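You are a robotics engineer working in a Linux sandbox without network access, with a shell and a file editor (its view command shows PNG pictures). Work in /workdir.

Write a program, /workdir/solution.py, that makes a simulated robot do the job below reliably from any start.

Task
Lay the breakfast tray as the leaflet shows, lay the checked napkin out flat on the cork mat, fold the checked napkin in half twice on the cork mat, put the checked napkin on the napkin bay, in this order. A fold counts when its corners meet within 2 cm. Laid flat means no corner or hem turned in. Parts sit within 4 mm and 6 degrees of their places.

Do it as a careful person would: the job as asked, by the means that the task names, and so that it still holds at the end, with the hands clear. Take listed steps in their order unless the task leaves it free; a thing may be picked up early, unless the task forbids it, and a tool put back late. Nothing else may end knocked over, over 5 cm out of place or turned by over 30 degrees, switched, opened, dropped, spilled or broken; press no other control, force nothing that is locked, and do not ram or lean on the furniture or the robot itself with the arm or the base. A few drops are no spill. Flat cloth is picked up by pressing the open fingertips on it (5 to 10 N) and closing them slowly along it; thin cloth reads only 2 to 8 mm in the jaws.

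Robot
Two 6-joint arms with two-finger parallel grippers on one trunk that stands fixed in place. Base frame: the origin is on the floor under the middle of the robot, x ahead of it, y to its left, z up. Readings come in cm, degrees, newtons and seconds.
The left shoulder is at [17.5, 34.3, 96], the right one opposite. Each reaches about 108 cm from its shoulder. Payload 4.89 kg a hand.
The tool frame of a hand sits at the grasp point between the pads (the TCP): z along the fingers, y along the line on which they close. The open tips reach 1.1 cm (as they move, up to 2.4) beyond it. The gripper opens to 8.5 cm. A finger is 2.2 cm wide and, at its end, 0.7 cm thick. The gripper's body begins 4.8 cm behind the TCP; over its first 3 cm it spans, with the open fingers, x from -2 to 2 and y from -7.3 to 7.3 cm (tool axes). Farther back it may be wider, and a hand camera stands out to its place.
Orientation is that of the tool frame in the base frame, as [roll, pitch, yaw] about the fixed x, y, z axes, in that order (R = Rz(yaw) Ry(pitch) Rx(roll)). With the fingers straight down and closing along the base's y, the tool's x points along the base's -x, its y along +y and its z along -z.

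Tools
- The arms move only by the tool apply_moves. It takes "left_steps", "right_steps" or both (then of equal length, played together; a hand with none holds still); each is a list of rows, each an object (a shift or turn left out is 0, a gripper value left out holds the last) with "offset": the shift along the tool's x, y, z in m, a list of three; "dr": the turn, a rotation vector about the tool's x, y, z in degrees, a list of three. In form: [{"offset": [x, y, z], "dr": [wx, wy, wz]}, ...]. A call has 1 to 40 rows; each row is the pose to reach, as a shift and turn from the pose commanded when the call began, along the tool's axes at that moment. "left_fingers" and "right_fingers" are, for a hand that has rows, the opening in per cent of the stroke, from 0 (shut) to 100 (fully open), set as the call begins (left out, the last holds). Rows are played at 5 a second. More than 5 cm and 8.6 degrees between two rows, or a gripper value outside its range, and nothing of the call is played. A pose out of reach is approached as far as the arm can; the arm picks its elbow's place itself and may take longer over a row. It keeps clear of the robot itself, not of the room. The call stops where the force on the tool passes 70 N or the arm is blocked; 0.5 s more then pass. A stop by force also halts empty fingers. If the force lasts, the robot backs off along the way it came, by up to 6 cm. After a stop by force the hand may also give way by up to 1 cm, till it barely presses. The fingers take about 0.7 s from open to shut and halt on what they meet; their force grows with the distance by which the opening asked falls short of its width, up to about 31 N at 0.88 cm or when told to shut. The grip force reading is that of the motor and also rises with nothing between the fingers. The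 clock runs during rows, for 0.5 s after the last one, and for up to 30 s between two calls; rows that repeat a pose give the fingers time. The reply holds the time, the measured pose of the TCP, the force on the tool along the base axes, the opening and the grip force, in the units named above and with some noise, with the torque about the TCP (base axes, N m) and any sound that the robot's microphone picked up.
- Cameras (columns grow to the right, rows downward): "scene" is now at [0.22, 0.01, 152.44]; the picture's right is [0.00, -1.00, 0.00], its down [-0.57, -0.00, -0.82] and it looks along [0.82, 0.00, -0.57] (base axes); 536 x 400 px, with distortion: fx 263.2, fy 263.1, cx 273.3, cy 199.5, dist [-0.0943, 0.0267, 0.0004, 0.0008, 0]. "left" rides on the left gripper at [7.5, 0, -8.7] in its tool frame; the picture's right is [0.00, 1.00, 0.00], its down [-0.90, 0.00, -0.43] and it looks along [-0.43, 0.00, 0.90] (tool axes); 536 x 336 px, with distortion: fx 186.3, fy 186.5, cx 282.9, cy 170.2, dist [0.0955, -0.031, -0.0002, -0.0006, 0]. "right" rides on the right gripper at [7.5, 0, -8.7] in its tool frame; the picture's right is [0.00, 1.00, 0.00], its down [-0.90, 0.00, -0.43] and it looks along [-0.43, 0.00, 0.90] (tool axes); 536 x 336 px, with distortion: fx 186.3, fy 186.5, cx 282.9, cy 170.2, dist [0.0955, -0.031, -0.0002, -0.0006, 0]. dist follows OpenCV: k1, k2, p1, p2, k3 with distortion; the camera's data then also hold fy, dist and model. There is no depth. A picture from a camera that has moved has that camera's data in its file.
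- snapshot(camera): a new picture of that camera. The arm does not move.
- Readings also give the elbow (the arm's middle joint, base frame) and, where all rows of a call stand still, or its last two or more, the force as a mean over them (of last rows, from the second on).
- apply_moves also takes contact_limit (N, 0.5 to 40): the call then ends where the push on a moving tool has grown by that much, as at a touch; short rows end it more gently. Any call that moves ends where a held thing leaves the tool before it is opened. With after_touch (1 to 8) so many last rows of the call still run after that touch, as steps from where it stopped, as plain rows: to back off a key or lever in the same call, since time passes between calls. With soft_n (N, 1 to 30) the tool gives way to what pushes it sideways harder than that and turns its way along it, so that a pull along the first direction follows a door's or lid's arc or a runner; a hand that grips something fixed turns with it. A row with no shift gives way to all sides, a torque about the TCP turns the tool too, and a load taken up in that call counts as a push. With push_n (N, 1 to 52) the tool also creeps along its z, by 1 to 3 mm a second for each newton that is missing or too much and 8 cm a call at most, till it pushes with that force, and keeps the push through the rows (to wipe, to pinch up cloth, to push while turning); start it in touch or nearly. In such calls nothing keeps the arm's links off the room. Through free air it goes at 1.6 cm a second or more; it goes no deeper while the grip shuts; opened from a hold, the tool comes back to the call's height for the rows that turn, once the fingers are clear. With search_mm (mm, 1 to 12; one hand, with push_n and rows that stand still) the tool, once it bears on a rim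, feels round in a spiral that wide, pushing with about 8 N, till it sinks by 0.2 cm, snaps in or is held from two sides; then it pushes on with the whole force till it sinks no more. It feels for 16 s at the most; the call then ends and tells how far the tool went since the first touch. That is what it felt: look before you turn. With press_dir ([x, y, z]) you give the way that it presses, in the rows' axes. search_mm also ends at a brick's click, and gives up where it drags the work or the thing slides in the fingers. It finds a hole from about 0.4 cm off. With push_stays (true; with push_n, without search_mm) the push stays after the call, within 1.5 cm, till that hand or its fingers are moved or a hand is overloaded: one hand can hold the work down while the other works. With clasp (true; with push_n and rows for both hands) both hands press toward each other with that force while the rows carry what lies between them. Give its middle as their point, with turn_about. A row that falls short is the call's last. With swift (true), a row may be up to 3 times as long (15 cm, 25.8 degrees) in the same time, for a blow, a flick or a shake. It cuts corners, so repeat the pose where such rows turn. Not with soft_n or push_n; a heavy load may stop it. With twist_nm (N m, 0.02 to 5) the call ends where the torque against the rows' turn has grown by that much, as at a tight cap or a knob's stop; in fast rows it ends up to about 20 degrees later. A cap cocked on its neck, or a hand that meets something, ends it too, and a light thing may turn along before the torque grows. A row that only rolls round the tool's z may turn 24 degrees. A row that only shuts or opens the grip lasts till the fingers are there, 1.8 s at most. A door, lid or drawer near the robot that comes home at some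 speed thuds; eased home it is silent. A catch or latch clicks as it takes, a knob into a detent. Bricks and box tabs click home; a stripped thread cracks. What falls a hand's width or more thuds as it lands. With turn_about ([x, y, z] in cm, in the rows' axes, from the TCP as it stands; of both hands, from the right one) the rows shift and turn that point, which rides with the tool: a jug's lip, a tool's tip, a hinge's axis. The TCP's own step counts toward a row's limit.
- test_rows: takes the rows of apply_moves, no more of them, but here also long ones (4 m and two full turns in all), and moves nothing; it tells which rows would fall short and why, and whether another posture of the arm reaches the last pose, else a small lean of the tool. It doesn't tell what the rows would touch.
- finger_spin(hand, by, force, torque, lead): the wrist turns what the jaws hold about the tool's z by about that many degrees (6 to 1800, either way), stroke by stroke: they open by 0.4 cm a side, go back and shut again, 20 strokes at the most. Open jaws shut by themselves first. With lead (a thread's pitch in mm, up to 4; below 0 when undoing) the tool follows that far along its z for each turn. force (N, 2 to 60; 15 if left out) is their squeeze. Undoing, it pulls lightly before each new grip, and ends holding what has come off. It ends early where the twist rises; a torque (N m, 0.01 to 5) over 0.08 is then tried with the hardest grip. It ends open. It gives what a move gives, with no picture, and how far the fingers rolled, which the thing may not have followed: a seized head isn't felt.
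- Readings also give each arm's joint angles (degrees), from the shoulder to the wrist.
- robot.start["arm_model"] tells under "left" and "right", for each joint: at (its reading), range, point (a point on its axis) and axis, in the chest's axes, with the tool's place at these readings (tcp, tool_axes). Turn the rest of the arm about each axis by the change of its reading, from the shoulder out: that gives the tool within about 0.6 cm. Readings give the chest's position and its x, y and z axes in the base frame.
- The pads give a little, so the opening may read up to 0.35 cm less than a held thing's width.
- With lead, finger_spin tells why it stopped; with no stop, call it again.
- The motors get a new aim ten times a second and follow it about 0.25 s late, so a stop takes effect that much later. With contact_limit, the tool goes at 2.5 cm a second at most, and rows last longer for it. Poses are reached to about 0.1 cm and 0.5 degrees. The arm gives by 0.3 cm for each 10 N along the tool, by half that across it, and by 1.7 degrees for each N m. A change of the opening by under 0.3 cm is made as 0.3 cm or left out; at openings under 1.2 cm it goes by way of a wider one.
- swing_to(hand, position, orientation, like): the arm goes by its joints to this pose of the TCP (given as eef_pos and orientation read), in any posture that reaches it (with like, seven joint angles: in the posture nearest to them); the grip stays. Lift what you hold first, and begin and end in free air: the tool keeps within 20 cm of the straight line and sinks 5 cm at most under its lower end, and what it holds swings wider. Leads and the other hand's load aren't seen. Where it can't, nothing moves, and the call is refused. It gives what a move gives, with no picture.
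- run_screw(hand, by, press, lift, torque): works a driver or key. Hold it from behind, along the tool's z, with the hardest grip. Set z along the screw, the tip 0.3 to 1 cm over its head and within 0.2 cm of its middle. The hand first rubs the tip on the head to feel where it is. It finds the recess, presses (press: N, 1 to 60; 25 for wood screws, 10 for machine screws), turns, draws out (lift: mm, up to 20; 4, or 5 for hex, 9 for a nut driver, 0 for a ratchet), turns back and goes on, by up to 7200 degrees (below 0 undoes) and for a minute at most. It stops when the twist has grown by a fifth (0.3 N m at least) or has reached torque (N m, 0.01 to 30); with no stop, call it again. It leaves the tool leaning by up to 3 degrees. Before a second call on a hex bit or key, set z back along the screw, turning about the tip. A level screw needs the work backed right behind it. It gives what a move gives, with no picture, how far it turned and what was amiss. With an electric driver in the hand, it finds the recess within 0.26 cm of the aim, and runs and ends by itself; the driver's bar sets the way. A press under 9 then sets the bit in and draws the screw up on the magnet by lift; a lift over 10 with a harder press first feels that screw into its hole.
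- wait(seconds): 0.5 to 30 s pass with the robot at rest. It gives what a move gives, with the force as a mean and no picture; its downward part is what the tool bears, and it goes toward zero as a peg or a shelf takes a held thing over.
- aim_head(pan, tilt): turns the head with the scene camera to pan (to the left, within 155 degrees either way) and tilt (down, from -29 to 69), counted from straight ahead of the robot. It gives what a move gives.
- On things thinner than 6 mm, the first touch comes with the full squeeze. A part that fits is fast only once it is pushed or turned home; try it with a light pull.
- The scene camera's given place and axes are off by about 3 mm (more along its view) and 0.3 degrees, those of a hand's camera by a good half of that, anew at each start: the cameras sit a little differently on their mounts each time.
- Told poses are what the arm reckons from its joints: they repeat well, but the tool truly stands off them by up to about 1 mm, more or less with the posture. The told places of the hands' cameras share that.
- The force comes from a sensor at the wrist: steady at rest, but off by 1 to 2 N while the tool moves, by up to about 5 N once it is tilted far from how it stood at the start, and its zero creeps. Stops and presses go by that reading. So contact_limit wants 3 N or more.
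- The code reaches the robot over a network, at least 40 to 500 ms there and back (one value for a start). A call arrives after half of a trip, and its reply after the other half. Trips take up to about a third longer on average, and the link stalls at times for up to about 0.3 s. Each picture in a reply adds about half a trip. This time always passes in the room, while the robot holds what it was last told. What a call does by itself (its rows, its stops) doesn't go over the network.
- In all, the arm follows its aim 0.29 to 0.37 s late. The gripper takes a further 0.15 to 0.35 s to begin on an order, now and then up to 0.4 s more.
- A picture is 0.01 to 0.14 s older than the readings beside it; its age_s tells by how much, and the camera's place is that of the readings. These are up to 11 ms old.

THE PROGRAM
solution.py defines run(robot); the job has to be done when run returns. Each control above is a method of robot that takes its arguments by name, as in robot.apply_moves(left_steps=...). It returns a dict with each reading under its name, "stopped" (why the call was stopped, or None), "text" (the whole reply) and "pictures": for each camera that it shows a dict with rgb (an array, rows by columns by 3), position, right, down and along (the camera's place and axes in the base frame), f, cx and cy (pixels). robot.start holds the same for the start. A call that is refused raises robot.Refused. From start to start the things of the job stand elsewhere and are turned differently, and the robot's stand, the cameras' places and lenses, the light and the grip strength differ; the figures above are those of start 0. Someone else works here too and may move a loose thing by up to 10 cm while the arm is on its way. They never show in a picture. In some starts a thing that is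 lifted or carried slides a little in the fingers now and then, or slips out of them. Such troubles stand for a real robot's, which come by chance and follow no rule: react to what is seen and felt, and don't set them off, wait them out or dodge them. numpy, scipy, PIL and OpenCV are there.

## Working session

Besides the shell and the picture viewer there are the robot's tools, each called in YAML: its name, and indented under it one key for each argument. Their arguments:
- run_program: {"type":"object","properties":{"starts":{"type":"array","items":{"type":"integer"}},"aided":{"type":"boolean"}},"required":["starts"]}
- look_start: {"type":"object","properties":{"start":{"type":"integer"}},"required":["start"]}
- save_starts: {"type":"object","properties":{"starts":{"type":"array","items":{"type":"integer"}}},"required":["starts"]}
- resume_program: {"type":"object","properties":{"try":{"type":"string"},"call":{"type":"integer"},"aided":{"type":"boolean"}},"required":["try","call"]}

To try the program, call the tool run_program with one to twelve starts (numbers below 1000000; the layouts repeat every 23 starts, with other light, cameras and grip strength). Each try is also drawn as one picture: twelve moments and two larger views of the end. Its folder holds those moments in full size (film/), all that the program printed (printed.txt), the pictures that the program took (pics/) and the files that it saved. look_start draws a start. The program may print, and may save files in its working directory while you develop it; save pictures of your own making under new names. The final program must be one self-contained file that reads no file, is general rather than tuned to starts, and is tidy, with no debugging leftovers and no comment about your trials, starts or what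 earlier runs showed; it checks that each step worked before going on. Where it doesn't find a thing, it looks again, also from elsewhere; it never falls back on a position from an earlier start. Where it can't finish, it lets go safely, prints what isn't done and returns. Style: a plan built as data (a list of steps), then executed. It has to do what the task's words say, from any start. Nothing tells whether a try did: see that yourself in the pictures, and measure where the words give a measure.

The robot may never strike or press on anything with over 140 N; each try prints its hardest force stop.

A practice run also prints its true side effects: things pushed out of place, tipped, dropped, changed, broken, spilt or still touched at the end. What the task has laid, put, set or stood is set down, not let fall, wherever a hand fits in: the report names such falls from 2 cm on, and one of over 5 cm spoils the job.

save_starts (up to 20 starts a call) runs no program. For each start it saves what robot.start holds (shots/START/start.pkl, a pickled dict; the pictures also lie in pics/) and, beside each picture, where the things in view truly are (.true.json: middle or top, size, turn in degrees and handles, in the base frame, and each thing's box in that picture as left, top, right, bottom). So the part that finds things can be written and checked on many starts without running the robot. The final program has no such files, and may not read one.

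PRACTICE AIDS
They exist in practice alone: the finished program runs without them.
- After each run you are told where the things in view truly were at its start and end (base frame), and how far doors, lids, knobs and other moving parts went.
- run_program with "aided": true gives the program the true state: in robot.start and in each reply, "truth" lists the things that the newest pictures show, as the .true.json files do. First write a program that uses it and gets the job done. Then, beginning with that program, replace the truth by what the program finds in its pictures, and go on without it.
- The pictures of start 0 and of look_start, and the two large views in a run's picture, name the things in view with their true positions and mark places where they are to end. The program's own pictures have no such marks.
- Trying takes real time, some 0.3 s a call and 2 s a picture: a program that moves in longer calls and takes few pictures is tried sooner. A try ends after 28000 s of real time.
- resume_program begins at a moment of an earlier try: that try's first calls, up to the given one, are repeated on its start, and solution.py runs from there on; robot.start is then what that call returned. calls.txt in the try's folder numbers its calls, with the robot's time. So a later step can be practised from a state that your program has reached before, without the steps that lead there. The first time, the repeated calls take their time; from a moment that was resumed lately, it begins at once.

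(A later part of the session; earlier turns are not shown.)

```bash
cd /workdir/dev; cat cloth.py; cat fold.py; cat ex.py
```

```text
# ---------------------------------------------------------------- handling the napkin

PINCH_GAP, PINCH_INSET, PINCH_PUSH, PINCH_Z = 3.4, 1.3, 7.0, 2.65
GOOD_CORNER = 0.76


def other(hand):
    return HANDS[1 - HANDS.index(hand)]


class NapkinWork:
    def __init__(self, body, mat):
        self.body, self.mat = body, np.asarray(mat, float)[:2]
        self.place = self.mat + [-4.5, -2.0]

    def on_mat(self, dx, dy, height):
        return np.r_[self.mat + [dx, dy], TABLE_Z + height]

    def park(self, hand):
        return pose(self.on_mat(-27, 36 * SIDE[hand], 24), 0)

    def look(self, hand, target, distance, with_other=None, yaw=None):
        ways = {hand: view_pose(hand, np.r_[target[:2], TABLE_Z], distance, yaw)}
        if with_other is not None:
            ways[other(hand)] = with_other
        self.body.move(ways, {hand: STROKE}, rest=1)
        return ClothView(self.body.snap(hand), self.mat)

    def survey(self):
        self.body.raise_to(HANDS, TABLE_Z + 12)
        view = self.look("right", self.place - [2.5, 0], 43, self.park("left"), 0)
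        rep(f"survey {view.area:.0f}", [])
        return view

    def pinch_pose(self, hand, spot, yaw, slack=0):
        """The pose that pinches at a spot, as near to the yaw as the arm allows, or None."""
        options = []
        for turn in np.arange(-slack, slack + 1, 10.0):
            q = leaning(hand, np.r_[spot, TABLE_Z + 8], yaw + turn, level_tips=True, most=32)
            if q is not None:
                options.append((abs(turn) + 1.5 * length(q[4:]), turn, q))
        return self.tips_at(min(options, key=lambda o: o[:2])[2], spot) if options else None

    @staticmethod
    def tips_at(q, spot, height=0.0):
        """The pose with the lowest edge of the shut fingertips over a spot."""
        r, tilt = axes(q), length(q[4:])
        edge = -1.1 * np.sign(r[2, 0]) * min(1.0, tilt / 12) * r[:, 0]
        return np.r_[np.r_[spot, TABLE_Z + height + PINCH_Z - 2.4] - 2.4 * r[:, 2] - edge, q[3:]]

    def tips(self, hand):
        q = self.body.at(hand)
        return q[:2] - self.tips_at(q, np.zeros(2))[:2]

    def holds(self, hand):
        return 0.04 < self.body.gap(hand) < 1.5

    def pinch(self, poses, gap=PINCH_GAP):
        body = self.body
        body.move({h: [moved(q, 5 * UP), moved(q, 0.4 * UP)] for h, q in poses.items()}, {h: gap for h in poses}, step=3, rest=1)
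        body.stay(poses, rows=4, push_n=PINCH_PUSH)
        rep("pushed", list(poses))
        body.stay(poses, 0, rows=5, push_n=PINCH_PUSH)
        body.go({h: moved(body.at(h), 1.5 * UP) for h in poses})
        rep("pinched", list(poses))
        return all(self.holds(h) for h in poses)

    def let_go(self, hands):
        body = self.body
        body.stay(hands, 3.0, rows=4)
        rep("opened", list(hands))
        body.go({h: within_reach(h, moved(body.at(h), 9 * UP)) for h in hands}, step=3)

    def aim_at(self, grips, clearance=7.0):
        """Hovers over the corners and looks again; grips maps a hand to (corner, yaw, slack)."""
        poses = {h: self.pinch_pose(h, c.tip + PINCH_INSET * c.inward, yaw, slack) for h, (c, yaw, slack) in grips.items()}
        if any(q is None for q in poses.values()):
            return None
        self.body.move({h: within_reach(h, moved(q, clearance * UP)) for h, q in poses.items()}, {h: STROKE for h in poses}, rest=1)
        for h, (c, yaw, slack) in grips.items():
            view = ClothView(self.body.snap(h), self.mat, c.tip, 12.0, 0.07)
            near = [d for d in view.corners() if length(d.tip - c.tip) < 2.0]
            log("aim", h, c.tip, c.score, [(d.tip.round(2).tolist(), round(d.score, 2)) for d in near])
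            if near:
                c.tip, c.inward = near[0].tip, near[0].inward if near[0].score > 0.6 else c.inward
            poses[h] = self.tips_at(poses[h], c.tip + PINCH_INSET * c.inward)
        return poses

    def take(self, grips, clearance=7.0):
        poses = self.aim_at(grips, clearance)
        return poses is not None and self.pinch(poses)

    def corner_grip(self, hand, corner, partner=None):
        """The jaws close along the corner's diagonal, turned so that the hem to the partner stays untwisted."""
        yaw = heading(corner.inward) + 90
        if partner is None:
            return corner, wrap(yaw, radial(hand, corner.tip), 180), 90
        yaw = wrap(wrap(yaw, heading(partner - corner.tip), 180), radial(hand, corner.tip))
        return corner, yaw, 40

    def pull_over_edge(self):
        """The right hand hangs the napkin in front of the table and draws it over the table's edge."""
        body = self.body
        way = [(-14, 4, 30), (-29, 15, 32), (-29, 15, 21), (-14, 3, 14), (10, -15, 5)]
        body.move({"right": within_reach("right", moved(body.at("right"), 12 * UP))})
        body.move({"right": [leaning("right", self.on_mat(*p), 45) for p in way], "left": self.park("left")}, step=4)
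        rep("pulled", ["right"])

    def lay_down(self, span=None):
        """Both hands hang the napkin out in front of the table and draw it over the edge onto the mat."""
        body = self.body
        ends = {h: self.tips(h) for h in HANDS}
        width = length(ends["left"] - ends["right"])
        middle, turn = (ends["left"] + ends["right"]) / 2, heading(ends["left"] - ends["right"])
        yaws = {h: body.at(h)[3] for h in HANDS}

        def pair(centre, height, width, across=90.0, share=1.0):
            return {h: self.held(h, centre + SIDE[h] * width / 2 * unit(across), height,
                                 yaws[h] + share * (-50 * SIDE[h] - yaws[h])) for h in HANDS}

        def along(pairs):
            return {h: [p[h] for p in pairs] for h in HANDS}

        front = np.array([self.mat[0] - 29, self.place[1]])
        width = min(width, span or width)
        body.move(along([pair(middle, 12, width, turn, 0)] + [
            pair(middle + s * (front - middle), 12 + 20 * min(1, 1.5 * s), width - 1, turn + s * (90 - turn), s)
            for s in (0.33, 0.67, 1.0)]))
        rep("hung")
        body.go(pair(front, 32, 40), contact_limit=3.0, step=1.0)
        rep("taut")
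        width = length(self.tips("left") - self.tips("right")) - 0.8
        log("width", width)
        far = self.place + [NAPKIN / 2 - 1.5, min(0, 13.5 - width / 2)]
        body.move(along([pair(front, 32, width), pair(front, 20, width), pair(front + [14, 0], 12, width),
                         pair(far - [6, 0], 3, width), pair(far, 0.5, width)]), step=3.5, rest=1)
        rep("laid")
        return width

    def held(self, hand, spot, height, yaw):
        q = leaning(hand, np.r_[spot, TABLE_Z + height + PINCH_Z], yaw, level_tips=height < 5)
        if q is None:
            q = within_reach(hand, pose(np.r_[spot, TABLE_Z + height + PINCH_Z], yaw))
        return self.tips_at(q, spot, height)

    def neighbours(self, corners):
        """The best two corners that share a hem and that the two hands can take, left one first."""
        pairs = []
        for a in corners:
            for b in corners:
                apart = a.tip - b.tip
                if (a.kind + b.kind) % 2 and 19 < length(apart) < NAPKIN + 2 and apart[1] > 0.5 * length(apart):
                    grips = {"left": self.corner_grip("left", a, b.tip), "right": self.corner_grip("right", b, a.tip)}
                    if all(self.pinch_pose(h, c.tip, yaw, slack) is not None for h, (c, yaw, slack) in grips.items()):
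                        pairs.append((a.score + b.score - 0.004 * (a.tip[0] + b.tip[0]), len(pairs), grips))
        return max(pairs)[2] if pairs else None

    def square(self, view):
        """The four corners if the napkin lies flat, else None."""
        corners = [c for c in view.corners() if c.score > 0.7][:4]
        log("corners", [("WPR"[c.kind], c.tip.round(1).tolist(), round(c.score, 2)) for c in view.corners()[:5]])
        if len(corners) < 4 or view.area < 0.94 * NAPKIN ** 2:
            return None
        corners.sort(key=lambda c: heading(c.tip - view.middle))
        sides = [length(corners[k].tip - corners[k - 1].tip) for k in range(4)]
        log("sides", np.array(sides))
        return corners if min(sides) > NAPKIN - 1.3 else None

    def spread(self):
        body = self.body
        for attempt in range(6):
            view = self.survey()
            square = self.square(view)
            if square:
                return square
            try:
                grips = self.neighbours([c for c in view.corners() if c.score > GOOD_CORNER])
                if grips:
                    if self.take(grips):
                        self.lay_down(NAPKIN - 5)
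                else:
                    self.open_heap(view)
            except Trouble as e:
                log("trouble", str(e))
            busy = [h for h in HANDS if body.gap(h) < 1.5]
            if busy:
                self.let_go(busy)
        return None

    def open_heap(self, view):
        body = self.body
        view = self.look("right", view.middle, 25)
        grips = [self.corner_grip("right", c) for c in view.corners()]
        grips = [g for g in grips if self.pinch_pose("right", g[0].tip, g[1], g[2]) is not None]
        if not self.take({"right": grips[0]}, 9.0):
            return
        self.pull_over_edge()
        keeper = "right"
        for round_ in range(2):
            helper, held = other(keeper), self.tips(keeper)
            view = self.look(helper, self.mat + [-10, 2 * SIDE[helper]], 33)
            corners = view.corners()
            log("area", view.area, [("WPR"[c.kind], c.tip.round(1).tolist(), round(c.score, 2), round(length(c.tip - held))) for c in corners[:5]])
            line = view.outline(view.cloth)
            reach = length(line - held)
            good = [c for c in corners if c.score > GOOD_CORNER and 20 < length(c.tip - held) < 31]
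            if round_ and view.area > 0.8 * NAPKIN ** 2:
                return
            if good:
                grip = self.corner_grip(helper, good[0], held if round_ else None)
                if reach.max() < 34 and not round_:
                    keeper = helper
            elif round_:
                return
            elif reach.max() > 35:
                axis = (view.middle - held) / length(view.middle - held)
                aside = (line - held) @ [axis[1], -axis[0]] - 10 * ((reach < 26) | (line[:, 0] < self.mat[0] - 20))
                tip = line[np.argmax(aside)]
                inward = view.xy[view.cloth & (length(view.xy - tip) < 4)].mean(0) - tip
                grip = self.corner_grip(helper, Corner(tip, np.array([inward, inward]), 1, 0, 0))
            else:
                far = [c for c in corners if length(c.tip - held) > reach.max() - 4]
                grip, keeper = self.corner_grip(helper, far[0]), helper
            log("second", helper, grip[0].tip, "keeper", keeper)
            if not self.take({helper: grip}):
                return
            self.lay_down()
            if round_:
                return
            self.let_go([other(keeper)])


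# ---------------------------------------------------------------- folding the napkin

RIDGE_GAP, RIDGE_HALF = 5.2, 13.3
STACK_GAP, STACK_INSET = 5.0, 2.0


class FoldWork(NapkinWork):
    def track(self, hand, points, yaw, least=0.0):
        """Poses that bring the fingertips to each (x, y, height), all with the one lean that reaches them all."""
        for tilt in np.arange(least, 42, 2.0):
            poses = [self.tips_at(pose(np.zeros(3), yaw, tilt * unit(yaw)), p[:2], p[2]) for p in points]
            if all(reaches(hand, q) for q in poses):
                return poses
        raise Trouble(f"the {hand} arm does not reach the napkin")

    def press_and_shut(self, poses, gap):
        body = self.body
        body.move({h: [moved(q, 3 * UP), moved(q, (0.2 - 2.4 + tip_reach(gap)) * UP)] for h, q in poses.items()},
                  {h: gap for h in poses}, step=3, rest=1)
        body.stay(poses, rows=4, push_n=PINCH_PUSH)
        rep("pushed")
        body.stay(poses, 0, rows=5, push_n=PINCH_PUSH)
        rep("shut")

    def fold_once(self, view):
        body = self.body
        way = view.grain()
        middle = view.on_line(view.on_line(view.middle, way, 12), way + 90, 12)
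        crease = np.array([self.mat[0] - 5, min(-2.0, self.mat[1] + 11) + 5.2])
        spots = {h: middle - SIDE[h] * RIDGE_HALF * unit(way) for h in HANDS}
        ends = {h: crease - [SIDE[h] * RIDGE_HALF, 0] for h in HANDS}
        lay = [(-14, 17), (-13, 13), (-9, 9), (-4, 4), (0, 0.8)]
        laying, grips, tilt = {}, {}, 0.0
        for h in ("right", "left"):
            laying[h] = self.track(h, [np.r_[ends[h] + [0, s], z] for s, z in lay], 0, tilt)
            grips[h] = self.track(h, [np.r_[spots[h], z] for z in (0, 6, 16)], way, length(laying[h][0][4:]))
            tilt = length(laying[h][0][4:])
        body.move({h: g[2] for h, g in grips.items()}, {h: STROKE for h in HANDS})
        body.move({h: g[1] for h, g in grips.items()}, rest=1)
        for h in HANDS:
            spot = ClothView(body.snap(h), self.mat, spots[h], 12, 0.07).on_line(spots[h], way + 90, 4)
            log("line", spots[h], spot, grips[h][0])
            grips[h] = [moved(q, spot - spots[h]) for q in grips[h]]
        self.press_and_shut({h: g[0] for h, g in grips.items()}, RIDGE_GAP)
        body.move({h: [moved(g[0], 3 * UP), g[2], laying[h][0]] for h, g in grips.items()}, {h: 0 for h in HANDS}, step=3, rest=2)
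        shots("hung")
        body.move(laying, step=2, rest=1)
        shots("laid")
        body.stay(HANDS, 3, rows=4)
        shots("opened")
        body.move({h: moved(w[-1], [0, 4.5, -0.3]) for h, w in laying.items()}, step=0.8)
        shots("swept")
        body.move({h: within_reach(h, moved(body.at(h), 10 * UP)) for h in HANDS}, {h: STROKE for h in HANDS})
        shots("clear")

    def fold_again(self, view):
        body = self.body
        quad = view.quad()
        log("strip", quad.tips, quad.sides, quad.short)
        far, near = {"left": 0, "right": 3}, {"left": 1, "right": 2}
        paths = {}
        for h in HANDS:
            spot = quad.tips[far[h]] + STACK_INSET * quad.inward[far[h]]
            goal = quad.tips[near[h]] + 1.0 * quad.inward[near[h]]
            arc = [(0, 0), (0, 7), (0.03, 2.5), (0.25, 8.5), (0.5, 11), (0.75, 8), (0.92, 3.5), (1, 0.9)]
            paths[h] = self.track(h, [np.r_[spot + s * (goal - spot), z] for s, z in arc], heading(quad.inward[far[h]]) + 90 * SIDE[h], 14)
            log("path", h, paths[h][0], paths[h][-1])
        body.move({h: [within_reach(h, moved(p[1], [0, 6 * SIDE[h], 6])), p[1]] for h, p in paths.items()}, {h: STACK_GAP for h in HANDS}, rest=1)
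        shots("hover")
        self.press_and_shut({h: p[0] for h, p in paths.items()}, STACK_GAP)
        shots("shut")
        body.move({h: p[2:5] for h, p in paths.items()}, {h: 0 for h in HANDS}, step=2, rest=1)
        shots("apex")
        body.move({h: p[5:7] for h, p in paths.items()}, step=2, rest=1)
        shots("near")
        body.move({h: p[7:] for h, p in paths.items()}, step=1, rest=1)
        shots("down")
        body.stay(HANDS, 3, rows=4)
        shots("opened")
        body.move({h: [moved(body.at(h), 5 * UP), moved(body.at(h), [0, 4 * SIDE[h], 10])] for h in HANDS}, step=2)
        shots("clear")

    def to_bay(self, view, bay):
        body = self.body
        quad = view.quad()
        log("square", quad.tips, quad.sides, quad.short)
        near = {"left": 1, "right": 2}
        spots = {h: quad.tips[k] + STACK_INSET * quad.inward[k] for h, k in near.items()}
        half = length(spots["left"] - spots["right"]) / 2
        yaws = {h: heading(quad.inward[k]) - 90 * SIDE[h] for h, k in near.items()}
        grips = {h: self.track(h, [np.r_[spots[h], z] for z in (0, 7, 16)], yaws[h], 12) for h in HANDS}
        body.move({h: [within_reach(h, moved(p[1], [0, 8 * SIDE[h], 6])), p[1]] for h, p in grips.items()}, {h: STACK_GAP for h in HANDS}, rest=1)
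        shots("hover")
        self.press_and_shut({h: p[0] for h, p in grips.items()}, STACK_GAP)
        shots("shut")
        lay = [(13, 18), (13, 14), (9, 9.6), (4, 4.6), (0, 2.0)]
        laying = {h: [] for h in HANDS}
        for h in HANDS:
            for s, z in lay:
                spot = bay + [s - 6.2, SIDE[h] * half]
                q = pose(np.zeros(3), -135 * SIDE[h], 12 * unit(-135 * SIDE[h]))
                while not reaches(h, self.tips_at(q, spot, z)):
                    q[4:] += 2 * unit(radial(h, spot))
                laying[h].append(self.tips_at(q, spot, z))
        log("laying", np.array(laying["right"]))
        ahead = unit(heading(spots["left"] - spots["right"]) - 90)
        body.move({h: [moved(p[0], np.r_[s * ahead, z]) for s, z in ((0.5, 3), (8, 12), (10, 18))] for h, p in grips.items()}, {h: 0 for h in HANDS}, step=2, rest=1)
        shots("hung")
        body.move({h: w[0] for h, w in laying.items()}, step=2.5, rest=3)
        shots("over")
        body.move(laying, step=1.5, rest=1)
        shots("laid")
        body.stay(HANDS, 3, rows=4)
        body.move({h: within_reach(h, moved(body.at(h), 10 * UP)) for h in HANDS}, step=2)
        shots("clear")

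import time, json, builtins, traceback
_LOG=open('log.txt','w')
_B=[None]
def log(*a):
    a=[np.round(x,2).tolist() if isinstance(x,(np.ndarray,float,np.floating)) else x for x in a]
    builtins.print(f"[{_B[0].last.get('t')} c{_B[0].n}]" if _B[0] else '',*a,file=_LOG,flush=True)
TRUTHS=[]
_init=Body.__init__
def init_log(self,robot):
    _init(self,robot); _B[0]=self; self.n=0; self.T={t['name']:t for t in robot.start.get('truth') or []}
Body.__init__=init_log
_call=Body.call
def call_log(self,c,**a):
    self.n+=1
    _call(self,c,**a)
    self.T.update({t['name']:t for t in self.last.get('truth') or []})
    if c!='snapshot' and self.last['stopped']: log('   stop:',self.last['stopped'][:110])
Body.call=call_log
_snap=Body.snap
def snap_log(self,cam):
    p=_snap(self,cam)
    TRUTHS.append(dict(cam=cam,n=self.n,t=self.last.get('t'),truth=self.last.get('truth'),gap={h:self.gap(h) for h in HANDS},q={h:self.at(h).tolist() for h in HANDS}))
    json.dump(TRUTHS,open('truths.json','w'))
    return p
Body.snap=snap_log
_go=Body.go
def go_log(self,ways,*a,**k):
    r=_go(self,ways,*a,**k)
    if r=='the arm fell short': log('   SHORT',{h:(np.atleast_2d(w)[-1].round(1).tolist(),self.at(h).round(1).tolist()) for h,w in ways.items()},[l for l in self.last['text'].split('\n') if ':' not in l[:26]][:2])
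    return r
Body.go=go_log
def rep(tag,hs=HANDS):
    b=_B[0]; n=b.T.get('checked napkin')
    s=' | '.join(f"{h[0]} {b.at(h).round(1).tolist()} F{b.last[h+'_ft_force']} g{b.gap(h)}/{b.last[h+'_grip_force']}".replace(', ',',') for h in hs)
    log(f"{tag}: {s}", str(n['own_corners']).replace(' ','')+f" {n['lies_open']}" if n else '')
def shots(tag,hs=HANDS):
    b=_B[0]
    for h in hs: b.snap(h); TRUTHS[-1]['tag']=tag
    rep(tag,hs)
```

```bash
cd /workdir/dev; cat e21.py; cat e13.py; cat mk.sh lg.sh; cat tray.py; cat e15.py
```

```text
def at(spot,z,yaw,lean=(0,0)):
    q=pose(np.zeros(3),yaw,lean); return np.r_[np.r_[spot,TABLE_Z+z+0.25]-2.4*axes(q)[:,2],q[3:]]
def along(ps): return {h:[p[h] for p in ps] for h in ps[0]}
def back_off(b,hs):
    b.stay(hs,1.8,rows=4)
    b.move({h:[moved(b.at(h),-3*axes(b.at(h))[:,2]),moved(b.at(h),-9*axes(b.at(h))[:,2])] for h in hs},step=1.5); shots('clear')
def fold1(b,w,M,gap=3.4):
    v=w.survey()
    g=v.grain(); mid=v.on_line(v.on_line(v.middle,g,12),g+90,12)
    pair=lambda c,g,z,lean=0: {h:at(c+SIDE[h]*13.3*unit(g+90),z,g-90*SIDE[h],lean*unit(g)) for h in HANDS}
    b.move(pair(mid,g,12),{h:8.5 for h in HANDS}); b.move(pair(mid,g,6),rest=1)
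    qs=pair(mid,g,0)
    for h in HANDS:
        spot=qs[h][:2].copy(); s=ClothView(b.snap(h),M,spot,12,0.07).on_line(spot,g,4); log('line',spot,s); qs[h][:2]=s
    w.press_and_shut(qs,gap)
    end=M+[-18.5,2]
    b.move(along([pair(mid,g,3),pair(mid,g,10),pair(end+[19,0],0,16)]),{h:0 for h in HANDS},step=3,rest=2); rep('hung')
    b.move(along([pair(end+[s,0],0,z,l) for s,z,l in [(18,13.5,0),(14,9.5,10),(9,4.5,25),(5,2,35),(0,1.0,35)]]),step=2,rest=1); rep('laid')
    back_off(b,HANDS)
    b.move(pair(end,0,12))
def fold2(b,w,M,gap=7.8):
    w.place=M+[-12,2]
    v=w.survey(); q=v.quad(); log('strip',q.tips,q.sides,q.short)
    g=v.grain(); mid=v.on_line(q.middle,g+90,12)
    def pair(c,g,z,tilt=0,apart=0):
        side=-tilt*unit(g+90)
        return {'left':w.tips_at(pose(np.zeros(3),g-180,side),c+(5.8+apart)*unit(g),z),
                'right':w.tips_at(pose(np.zeros(3),g,28*unit(g)+side*0.7),c-(6.6+apart)*unit(g),z)}
    b.move({'right':moved(pair(mid,g,14)['right'],[-6,-22,0])})
    b.move({'left':pair(mid,g,12)['left']},{'left':8.5})
    b.move(pair(mid,g,7),{h:8.5 for h in HANDS},rest=1); shots('hover')
    w.press_and_shut(pair(mid,g,0),gap); shots('shut')
    end=np.array([mid[0],M[1]+16])
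    b.move(along([pair(mid,g,3),pair(mid,g,9),pair(end-[0,18],0,14)]),{h:0 for h in HANDS},step=3,rest=2); shots('hung')
    b.move(along([pair(end-[0,s],0,z,l) for s,z,l in [(17,11.5,0),(14,8.5,10),(9,4,25),(5,2,35),(0,1.2,35)]]),step=2,rest=1); shots('laid')
    back_off(b,HANDS)
    b.move({'right':moved(b.at('right'),[-5,-25,8]),'left':moved(b.at('left'),[0,8,8])})
    b.move({'right':w.park('right'),'left':w.park('left')})
    w.look('left',end-[0,4],24,yaw=0); rep('square',[])
def run(robot):
    b = Body(robot)
    b.snap('scene')
    M=np.array(b.T['napkin bay']['top'])[:2]+[8.4,-34.5]
    w=FoldWork(b,M)
    try:
        if b.T['checked napkin']['lies_open']>0.7: fold1(b,w,M)
        fold2(b,w,M)
    except Exception: print(traceback.format_exc()[-300:])

def run(robot):
    b = Body(robot)
    b.snap('scene')
    M=np.array(b.T['napkin bay']['top'])[:2]+[8.4,-34.5]
    w=NapkinWork(b,M); w.place=M+[-4.5,2]
    def comb(h,tip,inward,short,rise):
        q=leaning(h,np.r_[tip-inward,TABLE_Z+6],wrap(heading(inward)+90,radial(h,tip),180),True)
        at=lambda s,z: w.tips_at(q,tip+s*inward,z)
        s0=2*short+2.2
        b.move({h:[at(s0,8),at(s0,3)]},{h:0},rest=1); b.snap(h); rep('before',[h])
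        b.move({h:at(s0,0.1)},step=1,rest=1)
        if rise: b.move({h:[at(short+0.9,0.1),at(short,0.8),at(short-0.9,0.8),at(short-1.2,0.1)]},step=0.4,rest=1)
        else: b.move({h:at(0.3,0.1)},step=0.6,rest=1)
        b.snap(h); rep('combed',[h])
        b.move({h:[moved(b.at(h),3*UP),at(2,4)]},{h:8.5},rest=3); b.snap(h); rep('after',[h])
        b.raise_to([h],TABLE_Z+14)
    try:
        b.raise_to(HANDS,TABLE_Z+10)
        for rise in (0,1):
            v=w.survey(); q=v.quad(); log('short',q.short,q.sides,q.dent)
            for k,h in enumerate(['left','left','right','right']):
                if q.short[k]>0.8: comb(h,q.tips[k],q.inward[k],q.short[k],rise)
        v=w.survey(); q=v.quad(); log('short',q.short,q.sides,q.dent)
    except Exception: print(traceback.format_exc()[-300:])
#!/bin/bash
cd /workdir/dev
cat "$@" > /workdir/solution.py
python3 -m py_compile /workdir/solution.py
#!/bin/bash
# lg.sh rundir : compact log
sed -E 's/ F\[[^]]*\]//g; s/,-?[0-9.]+,-?[0-9.]+,-?[0-9.]+\] g/] g/g' /workdir/runs/$1/log.txt | cut -c1-${2:-300}


# ---------------------------------------------------------------- laying the tray

HOVER_Z, JAW_ROOM, EGG_RING = 86.5, 1.8, 0.3
SEAT_IN = {CUP: 2.0, POT: 3.9}      # height of the foot of what sits in these, over their own foot


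class Table:
    """What is known of the table: where the tray, its wells, the mat and the parts are."""

    def __init__(self):
        self.tray = self.mat = None
        self.wells, self.feet = {}, {}

    def things(self, but=()):
        return [(foot, part.radius, part.height) for part, foot in self.feet.items() if part not in but]


class TrayWork:
    """The left hand's work with the crockery."""

    def __init__(self, body, table):
        self.body, self.table = body, table

    def travel(self, q, gap=STROKE):
        """Goes to a pose that is above all the crockery."""
        self.body.raise_to(["left"], HOVER_Z)
        self.body.move({"left": q}, {"left": gap}, rest=2)

    def view(self, target, distance, yaw=None):
        self.travel(view_pose("left", np.r_[target[:2], WELL_TOP], distance, yaw))
        return self.body.snap("left")

    def find_boards(self):
        body, table = self.body, self.table
        body.move({h: pose([42, 62 * SIDE[h], 104]) for h in HANDS})
        for pan, tilt in ((0, 42), (20, 35), (-20, 35), (0, 55)):
            body.call("aim_head", pan=pan, tilt=tilt)
            pic = body.snap("scene")
            tray, mat = (find_board(pic, size, [85, 5], np.array([25, 55]), 0.5) for size in (TRAY_SIZE, MAT_SIZE))
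            if tray is not None and mat is not None:
                break
        else:
            raise Trouble("the breakfast tray and the cork mat are not to be seen")
        pic = self.view(tray - [4, 5], 45, 0)
        table.tray, table.mat = (find_board(pic, size, rough, 4, 0.25) for size, rough in ((TRAY_SIZE, tray), (MAT_SIZE, mat)))
        if table.tray is None or table.mat is None:
            raise Trouble("the hand's camera does not find the tray and the mat again")

    def measure_wells(self):
        """Sights the wells from several sides, and solves for their places and for how the camera sits on the hand."""
        body, table = self.body, self.table
        middle = table.tray + np.mean(list(WELLS.values()), 0)[:2]
        ahead, sightings = radial("left", middle), []
        for distance, turn in ((30, 0), (20, -50), (20, 50), (20, 0)):
            pic = self.view(middle, distance, ahead + turn)
            r = axes(body.at("left"))
            for k, well in enumerate(WELLS.values()):
                seen = find_well(pic, table.tray + well[:2], well[2])
                if seen is not None:
                    ray = seen - pic.pos
                    onto = np.eye(3) - np.outer(ray, UP) / ray[2]
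                    effect = onto @ np.hstack([r, np.cross(r.T, ray).T])
                    sightings.append((k, seen, effect, 20 / length(ray)))
        if len({k for k, *_ in sightings}) < len(WELLS):
            raise Trouble("not every well of the tray is to be seen")

        def misfit(x):
            off = [(seen + effect @ x[:6] - np.r_[x[6:].reshape(-1, 2)[k], 0])[:2] * weight for k, seen, effect, weight in sightings]
            return np.r_[np.ravel(off) / 0.05, x[:3] / 0.17, x[3:6] / np.radians(0.2)]

        first = np.ravel([table.tray + well[:2] for well in WELLS.values()])
        fit = optimize.least_squares(misfit, np.r_[np.zeros(6), first], loss="soft_l1")
        body.mount_error["left"] += fit.x[:6]
        table.wells = {name: np.r_[xy, TRAY_FLOOR] for name, xy in zip(WELLS, fit.x[6:].reshape(-1, 2))}
        log("mount", fit.x[:3], np.degrees(fit.x[3:6]), len(sightings), "rms", np.std(fit.fun[:-6]) * 0.05, "wells", np.array(list(table.wells.values()))[:, :2])

    def sight(self, pic, part, around, within, least=0.3):
        found = find_part(pic, part, around, within)
        log("  sight", part.name, found[0] if found else None, found[1] if found else 0)
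        if found is None or found[1] < least:
            return None
        self.table.feet[part] = found[0]
        return found[0]

    def take_stock(self, parts):
        """Looks for parts beside the tray, from other sides too if one of them is not seen."""
        area, missing = self.table.tray + [0, 25], list(parts)
        for shift, distance, yaw in (([-4, -2], 38, 0), ([8, -2], 26, -30), ([-10, -2], 26, 30), ([0, -14], 36, 0)):
            pic = self.view(area + shift, distance, yaw)
            missing = [part for part in missing if self.sight(
                pic, part, np.r_[area + [0, shift[1]], CROCKERY_FLOOR + EGG_RING * (part is EGG)], (26, 17)) is None]
            if not missing:
                return
        for part in missing:
            self.table.feet.pop(part, None)

    @staticmethod
    def holding(part, foot, yaw, tilt):
        height, width, depth = part.grip
        q = pose(foot + height * UP, yaw, tilt * unit(yaw))
        return moved(q, (depth - tip_reach(width)) * axes(q)[:, 2])

    def grips(self, part, foot, seat, base):
        """Poses to take the part and to set it down, with one lean, as clear of the other things as may be."""
        things, gap = self.table.things(but=(part, base)), part.grip[1] + JAW_ROOM

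        def best(place, tilt):
            options = [(-np.inf, None)]
            for turn in range(-90, 91, 10):
                q = self.holding(part, place, radial("left", place) + turn, tilt)
                if reaches("left", q) and reaches("left", np.r_[q[:2], HOVER_Z, q[3:]]):
                    options.append((min(1.5, clearance(hand_points(q, gap), things)) - abs(turn) / 150, q))
            return max(options, key=lambda o: o[0])

        pairs = [(best(foot, tilt), best(seat, tilt), tilt) for tilt in range(0, 41, 4)]
        take, put, _ = max(pairs, key=lambda p: p[0][0] + p[1][0] - p[2] / 25)
        if take[1] is None or put[1] is None:
            raise Trouble(f"the {part.name} is out of reach")
        log("  grips", take[1], take[0], put[1], put[0])
        return take[1], put[1]

    def pick(self, part, seat, base):
        """Takes the part; returns the pose at which it then sits on its seat."""
        body, feet = self.body, self.table.feet
        gap = min(STROKE, part.grip[1] + JAW_ROOM)
        for _ in range(4):
            if part not in feet:
                self.take_stock([part])
            if part not in feet:
                raise Trouble(f"the {part.name} is not to be found")
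            expected = feet.pop(part)
            take, put = self.grips(part, expected, seat, base)
            self.travel(np.r_[take[:2], HOVER_Z, take[3:]])
            foot = self.sight(body.snap("left"), part, expected, 11)
            if foot is not None and length(foot - expected) < 0.8:
                break
        else:
            raise Trouble(f"the {part.name} does not stay where it is seen")
        take = moved(take, foot - expected)
        body.move({"left": np.r_[take[:2], max(HOVER_Z - 2, take[2]), take[3:]]}, {"left": gap}, rest=3)
        if body.go({"left": take}, step=0.5, rest=1, contact_limit=5):
            raise Trouble(f"the fingers met something on the way to the {part.name}")
        seen = self.sight(body.snap("left"), part, foot, 1.5, 0.2)
        if seen is None or length(seen - foot) > 0.6:
            raise Trouble(f"the {part.name} is no longer between the fingers")
        aside = axes(take)[:, 0] * [1, 1, 0]
        askew = ((seen + foot) / 2 - foot - body.at("left")[:3] + take[:3]) @ aside / length(aside) ** 2
        body.stay(["left"], 0, rows=5)
        rep("gripped", ["left"])
        if abs(body.gap("left") - part.grip[1]) > 0.7:
            raise Trouble(f"the {part.name} is not in the grip")
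        del feet[part]
        return moved(put, -askew * axes(put)[:, 0] * [1, 1, 0] + (body.at("left")[2] - take[2]) * UP), foot

    def carry(self, part, foot, put, seat):
        """Brings the part over its seat, no higher than it takes to clear the rims and the other things."""
        body, things = self.body, self.table.things()
        take = body.at("left")
        for z in np.arange(max(TRAY_RIM + 1.3, seat[2] + 2.2), HOVER_Z, 0.5):
            way = [moved(take, (z - foot[2]) * UP), moved(put, (z - seat[2]) * UP)]
            mix = np.linspace(0, 1, 25)
            load = np.vstack([np.r_[foot[:2] + s * (seat - foot)[:2], z] + circle(part.radius, 0, 12) for s in mix])
            hand = np.vstack([hand_points(way[0] + s * (way[1] - way[0]), part.grip[1]) for s in mix])
            if clearance(np.vstack([load, hand]), things) > 1.0:
                break
        log("  carry at", z)
        body.move({"left": [way[0], way[0], way[1]]}, step=2.5, rest=1)
        rep("carried", ["left"])

    def set_down(self, part, put, base):
        body = self.body
        body.move({"left": moved(put, 2.0 * UP)}, step=2, rest=1)
        if not body.go({"left": moved(put, -1.0 * UP)}, step=0.2, contact_limit=3.5):
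            raise Trouble(f"the {part.name} met nothing at its place")
        body.stay(["left"], rows=2)
        high = body.at("left")[2] - put[2]
        rep(f"touched {high:.2f}", ["left"])
        if high > 0.2 and part is not EGG:
            body.stay(["left"], rows=3, push_n=8, search_mm=4, press_dir=(-axes(put)[2]).tolist())
            rep(f"searched {body.at('left')[2] - put[2]:.2f} " + body.last["text"][:0], ["left"])
        body.stay(["left"], min(STROKE, part.grip[1] + JAW_ROOM), rows=5)

    def seat_of(self, place):
        if place in SEAT_IN:
            return self.table.feet[place] + SEAT_IN[place] * UP
        return self.table.wells[place]

    def lay(self, part, place):
        body = self.body
        seat, base = self.seat_of(place), place if place in SEAT_IN else None
        put, foot = self.pick(part, seat, base)
        self.carry(part, foot, put, seat)
        self.set_down(part, put, base)
        self.travel(np.r_[put[:2], max(HOVER_Z, seat[2] + part.height + 4), put[3:]])
        seen = self.sight(body.snap("left"), part, seat, 4, 0.2)
        t = body.T.get(part.name)
        log("LAID", part.name, None if seen is None else seen - seat, t and (t["centre"], t["tilt"], t["foot_top_z"]))
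        if seen is None or length(seen - seat) > 0.25:
            raise Trouble(f"the {part.name} does not sit in its place")

def run(robot):
    b = Body(robot); t=Table(); w=TrayWork(b,t)
    try:
        w.find_boards(); w.measure_wells(); w.take_stock(PARTS)
        for part,place in [(SALT,'far right'),(GLASS,'far left'),(CUP,'near left'),(POT,'near right'),(EGG,CUP),(LID,POT)]:
            for k in range(3):
                try:
                    w.lay(part,place); break
                except Trouble as e:
                    log('TROUBLE',str(e)); print(e)
                    if 'does not sit' in str(e) and part in t.feet: break
                    b.stay(['left'],part.grip[1]+1.8,rows=4)
        w.view(t.tray+[10,0],26)
    except Exception: print(traceback.format_exc()[-400:])
```

```bash
cd /workdir/dev; ./lg.sh 030_start4 260; cat ../runs/030_start4/calls.txt | cut -c1-100 | tail -35; cat sheet.py; cat ut.py
```

```text
[35.8 c3] survey 966:  [[64.7,2.0,74.1],[64.8,-29.3,74.3],[95.4,-29.3,74.1],[95.3,0.0,74.5]] 0.97
[41.7 c6] line [79.98, -0.81] [80.25, -0.81]
[41.7 c7] line [79.52, -27.41] [80.14, -27.42]
[46.3 c9] pushed: l [80.3,-0.8,76.4] g3.46/1.1 | r [80.2,-27.5,76.4] g3.46/0.6 [[64.7,2.0,74.1],[64.8,-29.3,74.3],[95.4,-29.3,74.1],[95.3,0.0,74.5]] 0.97
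[50.1 c10] shut: l [80.3,-0.9,76.6] g0.17/44.2 | r [80.2,-27.5,76.5] g0.17/44.4 [[66.3,2.1,74.1],[66.3,-29.3,74.3],[94.0,-29.8,74.1],[93.9,0.4,74.7]] 0.9
[53.2 c11] hung: l [85.6,3.4,92.2] g0.17/45.2 | r [85.5,-23.3,92.3] g0.17/44.1 [[84.6,5.5,75.2],[85.6,-24.9,75.5],[86.6,-25.2,75.9],[85.9,4.7,76.0]] 0.08
[57.2 c12] laid: l [65.1,3.4,77.3] g0.17/44.6 | r [65.2,-23.4,77.2] g0.17/43.8 [[80.7,6.0,74.1],[80.5,-25.2,74.1],[80.6,-25.3,74.1],[80.2,4.9,74.8]] 0.5
[61.9 c16] clear: l [59.9,3.3,84.6] g1.75/0.0 | r [60.0,-23.4,84.5] g1.75/0.0 [[80.7,6.0,74.1],[80.5,-25.2,74.1],[80.6,-25.3,74.1],[80.2,4.9,74.8]] 0.51
[68.1 c19] survey 495:  [[80.7,6.0,74.1],[80.5,-25.2,74.1],[80.6,-25.3,74.1],[80.2,4.9,74.8]] 0.51
[68.1 c19] strip [[80.73, 6.0], [64.75, 6.0], [65.06, -25.5], [80.42, -25.5]] [31.5, 15.98, 31.5, 15.35] [0.3, 0.25, 0.09, 0.58]
[79.5 c24] hover: l [78.5,-9.8,83.7] g8.51/0.1 | r [66.0,-9.9,83.8] g8.51/0.1 [[80.7,6.0,74.1],[80.5,-25.2,74.1],[80.6,-25.3,74.1],[80.2,4.9,74.8]] 0.51
[83.5 c26] pushed: l [78.6,-10.0,75.5] g7.89/2.5 | r [66.3,-9.9,75.8] g7.89/2.1 [[80.8,6.0,74.1],[80.5,-25.2,74.1],[80.6,-25.4,74.1],[80.2,4.9,74.8]] 0.51
[87.6 c27] shut: l [78.6,-10.1,76.6] g0.82/44.9 | r [66.0,-9.9,76.8] g0.82/38.7 [[81.0,2.6,74.1],[80.4,-22.2,74.1],[80.5,-22.4,74.1],[80.4,1.3,74.8]] 0.4
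[87.6 c29] shut: l [78.6,-10.1,76.6] g0.82/44.9 | r [66.0,-9.9,76.8] g0.82/38.7 [[81.0,2.6,74.1],[80.4,-22.2,74.1],[80.5,-22.4,74.1],[80.4,1.3,74.8]] 0.4
[90.4 c30]    SHORT {'left': ([78.5, -14.0, 90.6, -180.0, 0.0, 0.0], [78.4, -12.8, 88.9, -179.9, -0.0, 0.3]), 'right': ([66.0, -14.0, 90.9, 0.0, 28.0, 0.0], [66.0, -14.1, 90.4, -0.0, 27.7, 0.4])} ['left hand out of reach, approached as far as the arm can: row 
12 26.9 s apply_moves
13 29.1 s apply_moves
14 30.6 s apply_moves
15 33.8 s apply_moves
16 34.0 s snapshot
17 34.3 s snapshot
18 35.8 s apply_moves
19 36.0 s snapshot
20 40.2 s apply_moves
21 41.7 s apply_moves
22 41.9 s snapshot
23 42.2 s snapshot
24 44.7 s apply_moves
25 46.3 s apply_moves
26 50.1 s apply_moves
27 53.2 s apply_moves
28 57.2 s apply_moves
29 59.5 s apply_moves
30 61.9 s apply_moves
31 62.1 s snapshot
32 62.4 s snapshot
33 64.5 s apply_moves
34 68.1 s apply_moves
35 68.3 s snapshot
36 71.4 s apply_moves
37 77.3 s apply_moves
38 79.5 s apply_moves
39 79.7 s snapshot
40 80.0 s snapshot
41 81.9 s apply_moves
42 83.5 s apply_moves
43 87.6 s apply_moves
44 87.7 s snapshot
45 88.0 s snapshot
46 90.4 s apply_moves
#!/usr/bin/env python3
"""sheet.py out cols scale [flip] files..."""
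import sys,cv2,numpy as np,os
out,cols,sc=sys.argv[1],int(sys.argv[2]),float(sys.argv[3]); fs=sys.argv[4:]
flip=fs[0]=='flip'
if flip: fs=fs[1:]
ims=[]
for f in fs:
    im=cv2.imread(f)
    if flip and 'scene' not in f: im=im[::-1,::-1].copy()
    im=cv2.resize(im,None,fx=sc,fy=sc,interpolation=cv2.INTER_CUBIC if sc>1 else cv2.INTER_AREA)
    p=f.split('/'); lab=(p[-3].split('_')[-1].replace('start','s')+' ' if len(p)>2 and p[-2] in('pics','film') else (p[-2].split('_')[-1].replace('start','s')+' ' if len(p)>1 else ''))+p[-1][:-4]
    cv2.putText(im,lab,(3,13),0,0.45,(0,0,0),3);cv2.putText(im,lab,(3,13),0,0.45,(0,255,255),1)
    ims.append(im)
H=max(i.shape[0] for i in ims);W=max(i.shape[1] for i in ims)
ims=[cv2.copyMakeBorder(i,0,H-i.shape[0],0,W-i.shape[1],0) for i in ims]
while len(ims)%cols: ims.append(np.zeros_like(ims[0]))
cv2.imwrite(out,np.vstack([np.hstack(ims[k:k+cols]) for k in range(0,len(ims),cols)]))
import sys,json,pickle,glob,os
sys.path.insert(0,'/workdir/dev')
for _m in os.environ.get('MODS','base vis see').split(): exec(compile(open(f'/workdir/dev/{_m}.py').read(),_m,'exec'))
def load(f,hands=()):
    f=f[:-4] if f.endswith('.png') else f
    d=json.load(open(f+'.json')); d['rgb']=cv2.imread(f+'.png')[:,:,::-1].copy()
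    return Picture(d,hands)
def truth(s):
    T={}
    for c in ['scene','left','right']:
        for t in json.load(open(f'/workdir/shots/{s%23}/pics/000_{c}.true.json'))['things']: T[t['name']]=t
    return T
def ortho(p,x0,x1,y0,y1,z,res):
    xs=np.arange(x1,x0,-res);ys=np.arange(y1,y0,-res)
    X,Y=np.meshgrid(xs,ys,indexing='ij')
    px=p.project(np.stack([X,Y,np.full_like(X,z)],-1)).astype(np.float32)
    return cv2.remap(p.rgb,px[...,0],px[...,1],cv2.INTER_CUBIC)
def save(f,im): cv2.imwrite(f,im[:,:,::-1] if im.ndim==3 else im)
def tile(ims,cols):
    H=max(i.shape[0] for i in ims);W=max(i.shape[1] for i in ims)
    ims=[cv2.copyMakeBorder(i,0,H-i.shape[0],0,W-i.shape[1],0) for i in ims]
    while len(ims)%cols: ims.append(np.zeros_like(ims[0]))
    return np.vstack([np.hstack(ims[k:k+cols]) for k in range(0,len(ims),cols)])
def label(im,t):
    im=np.ascontiguousarray(im)
    cv2.putText(im,str(t),(3,14),0,0.5,(0,0,0),3);cv2.putText(im,str(t),(3,14),0,0.5,(255,255,0),1);return im

def runpics(d,cams=('left','right')):
    """pictures of a run with their logged truth"""
    fs=[f for f in sorted(glob.glob(d+'/pics/*.png')) if '/000_' not in f]
    T=json.load(open(d+'/truths.json'))
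    for f,t in zip(fs[-len(T):],T):
        if t['cam'] not in cams: continue
        p=load(f,[(np.array(t['q'][h]) if 'q' in t else oldq(t['pose'][h]),t['gap'][h]) for h in HANDS])
        p.f=f;p.t=t;p.T={x['name']:x for x in t['truth'] or []}
        p.start=int(d.rstrip('/').split('start')[-1].split('_')[0]); p.M=np.array(truth(p.start)['napkin bay']['top'])+[8.4,-34.5,-.6]
        yield p
def draw(v,cs=(),tr=None,crop=None,name=''):
    im=np.clip(v.rgb.astype(float)*1.35,0,255).astype(np.uint8); im[~v.seen]=im[~v.seen]//2+np.array([0,0,60],np.uint8)
    im=np.ascontiguousarray(im[::-1,::-1]); n=im.shape[0]
    P=lambda xy: tuple(int(round(n-1-k)) for k in ((np.array(xy[:2])-v.origin)/v.res)[::-1])
    if getattr(v,'area',0): cv2.polylines(im,[np.array([P(x) for x in v.outline(v.cloth)])],True,(0,255,255),1)
    for k,c in enumerate(tr or []): cv2.circle(im,P(c),7,(0,90,255),2 if c[2]<74.5 else 1)
    for c in cs:
        if c.score<0.35: continue
        col=(0,255,0) if c.score>0.65 else (255,255,0)
        for e in c.edges: cv2.line(im,P(c.tip),P(c.tip+2*e),col,1)
        q=np.array(P(c.tip-2.2*c.inward))-[14,-4]
        cv2.putText(im,f"{'WPR'[c.kind]}{c.score*100:.0f}",tuple(int(x) for x in q),0,0.5,(0,0,0),3)
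        cv2.putText(im,f"{'WPR'[c.kind]}{c.score*100:.0f}",tuple(int(x) for x in q),0,0.5,col,1)
    if crop and getattr(v,'area',0):
        cx,cy=P(v.middle); h=int(crop/v.res); im=cv2.copyMakeBorder(im,h,h,h,h,0)[cy:cy+2*h,cx:cx+2*h]
    return label(im,name)

def oldq(v):
    b=Body.__new__(Body); b.yaw={'left':0}; b.last={'left_orientation':v[3:],'left_eef_pos':v[:3]}
    return b.at('left')
```

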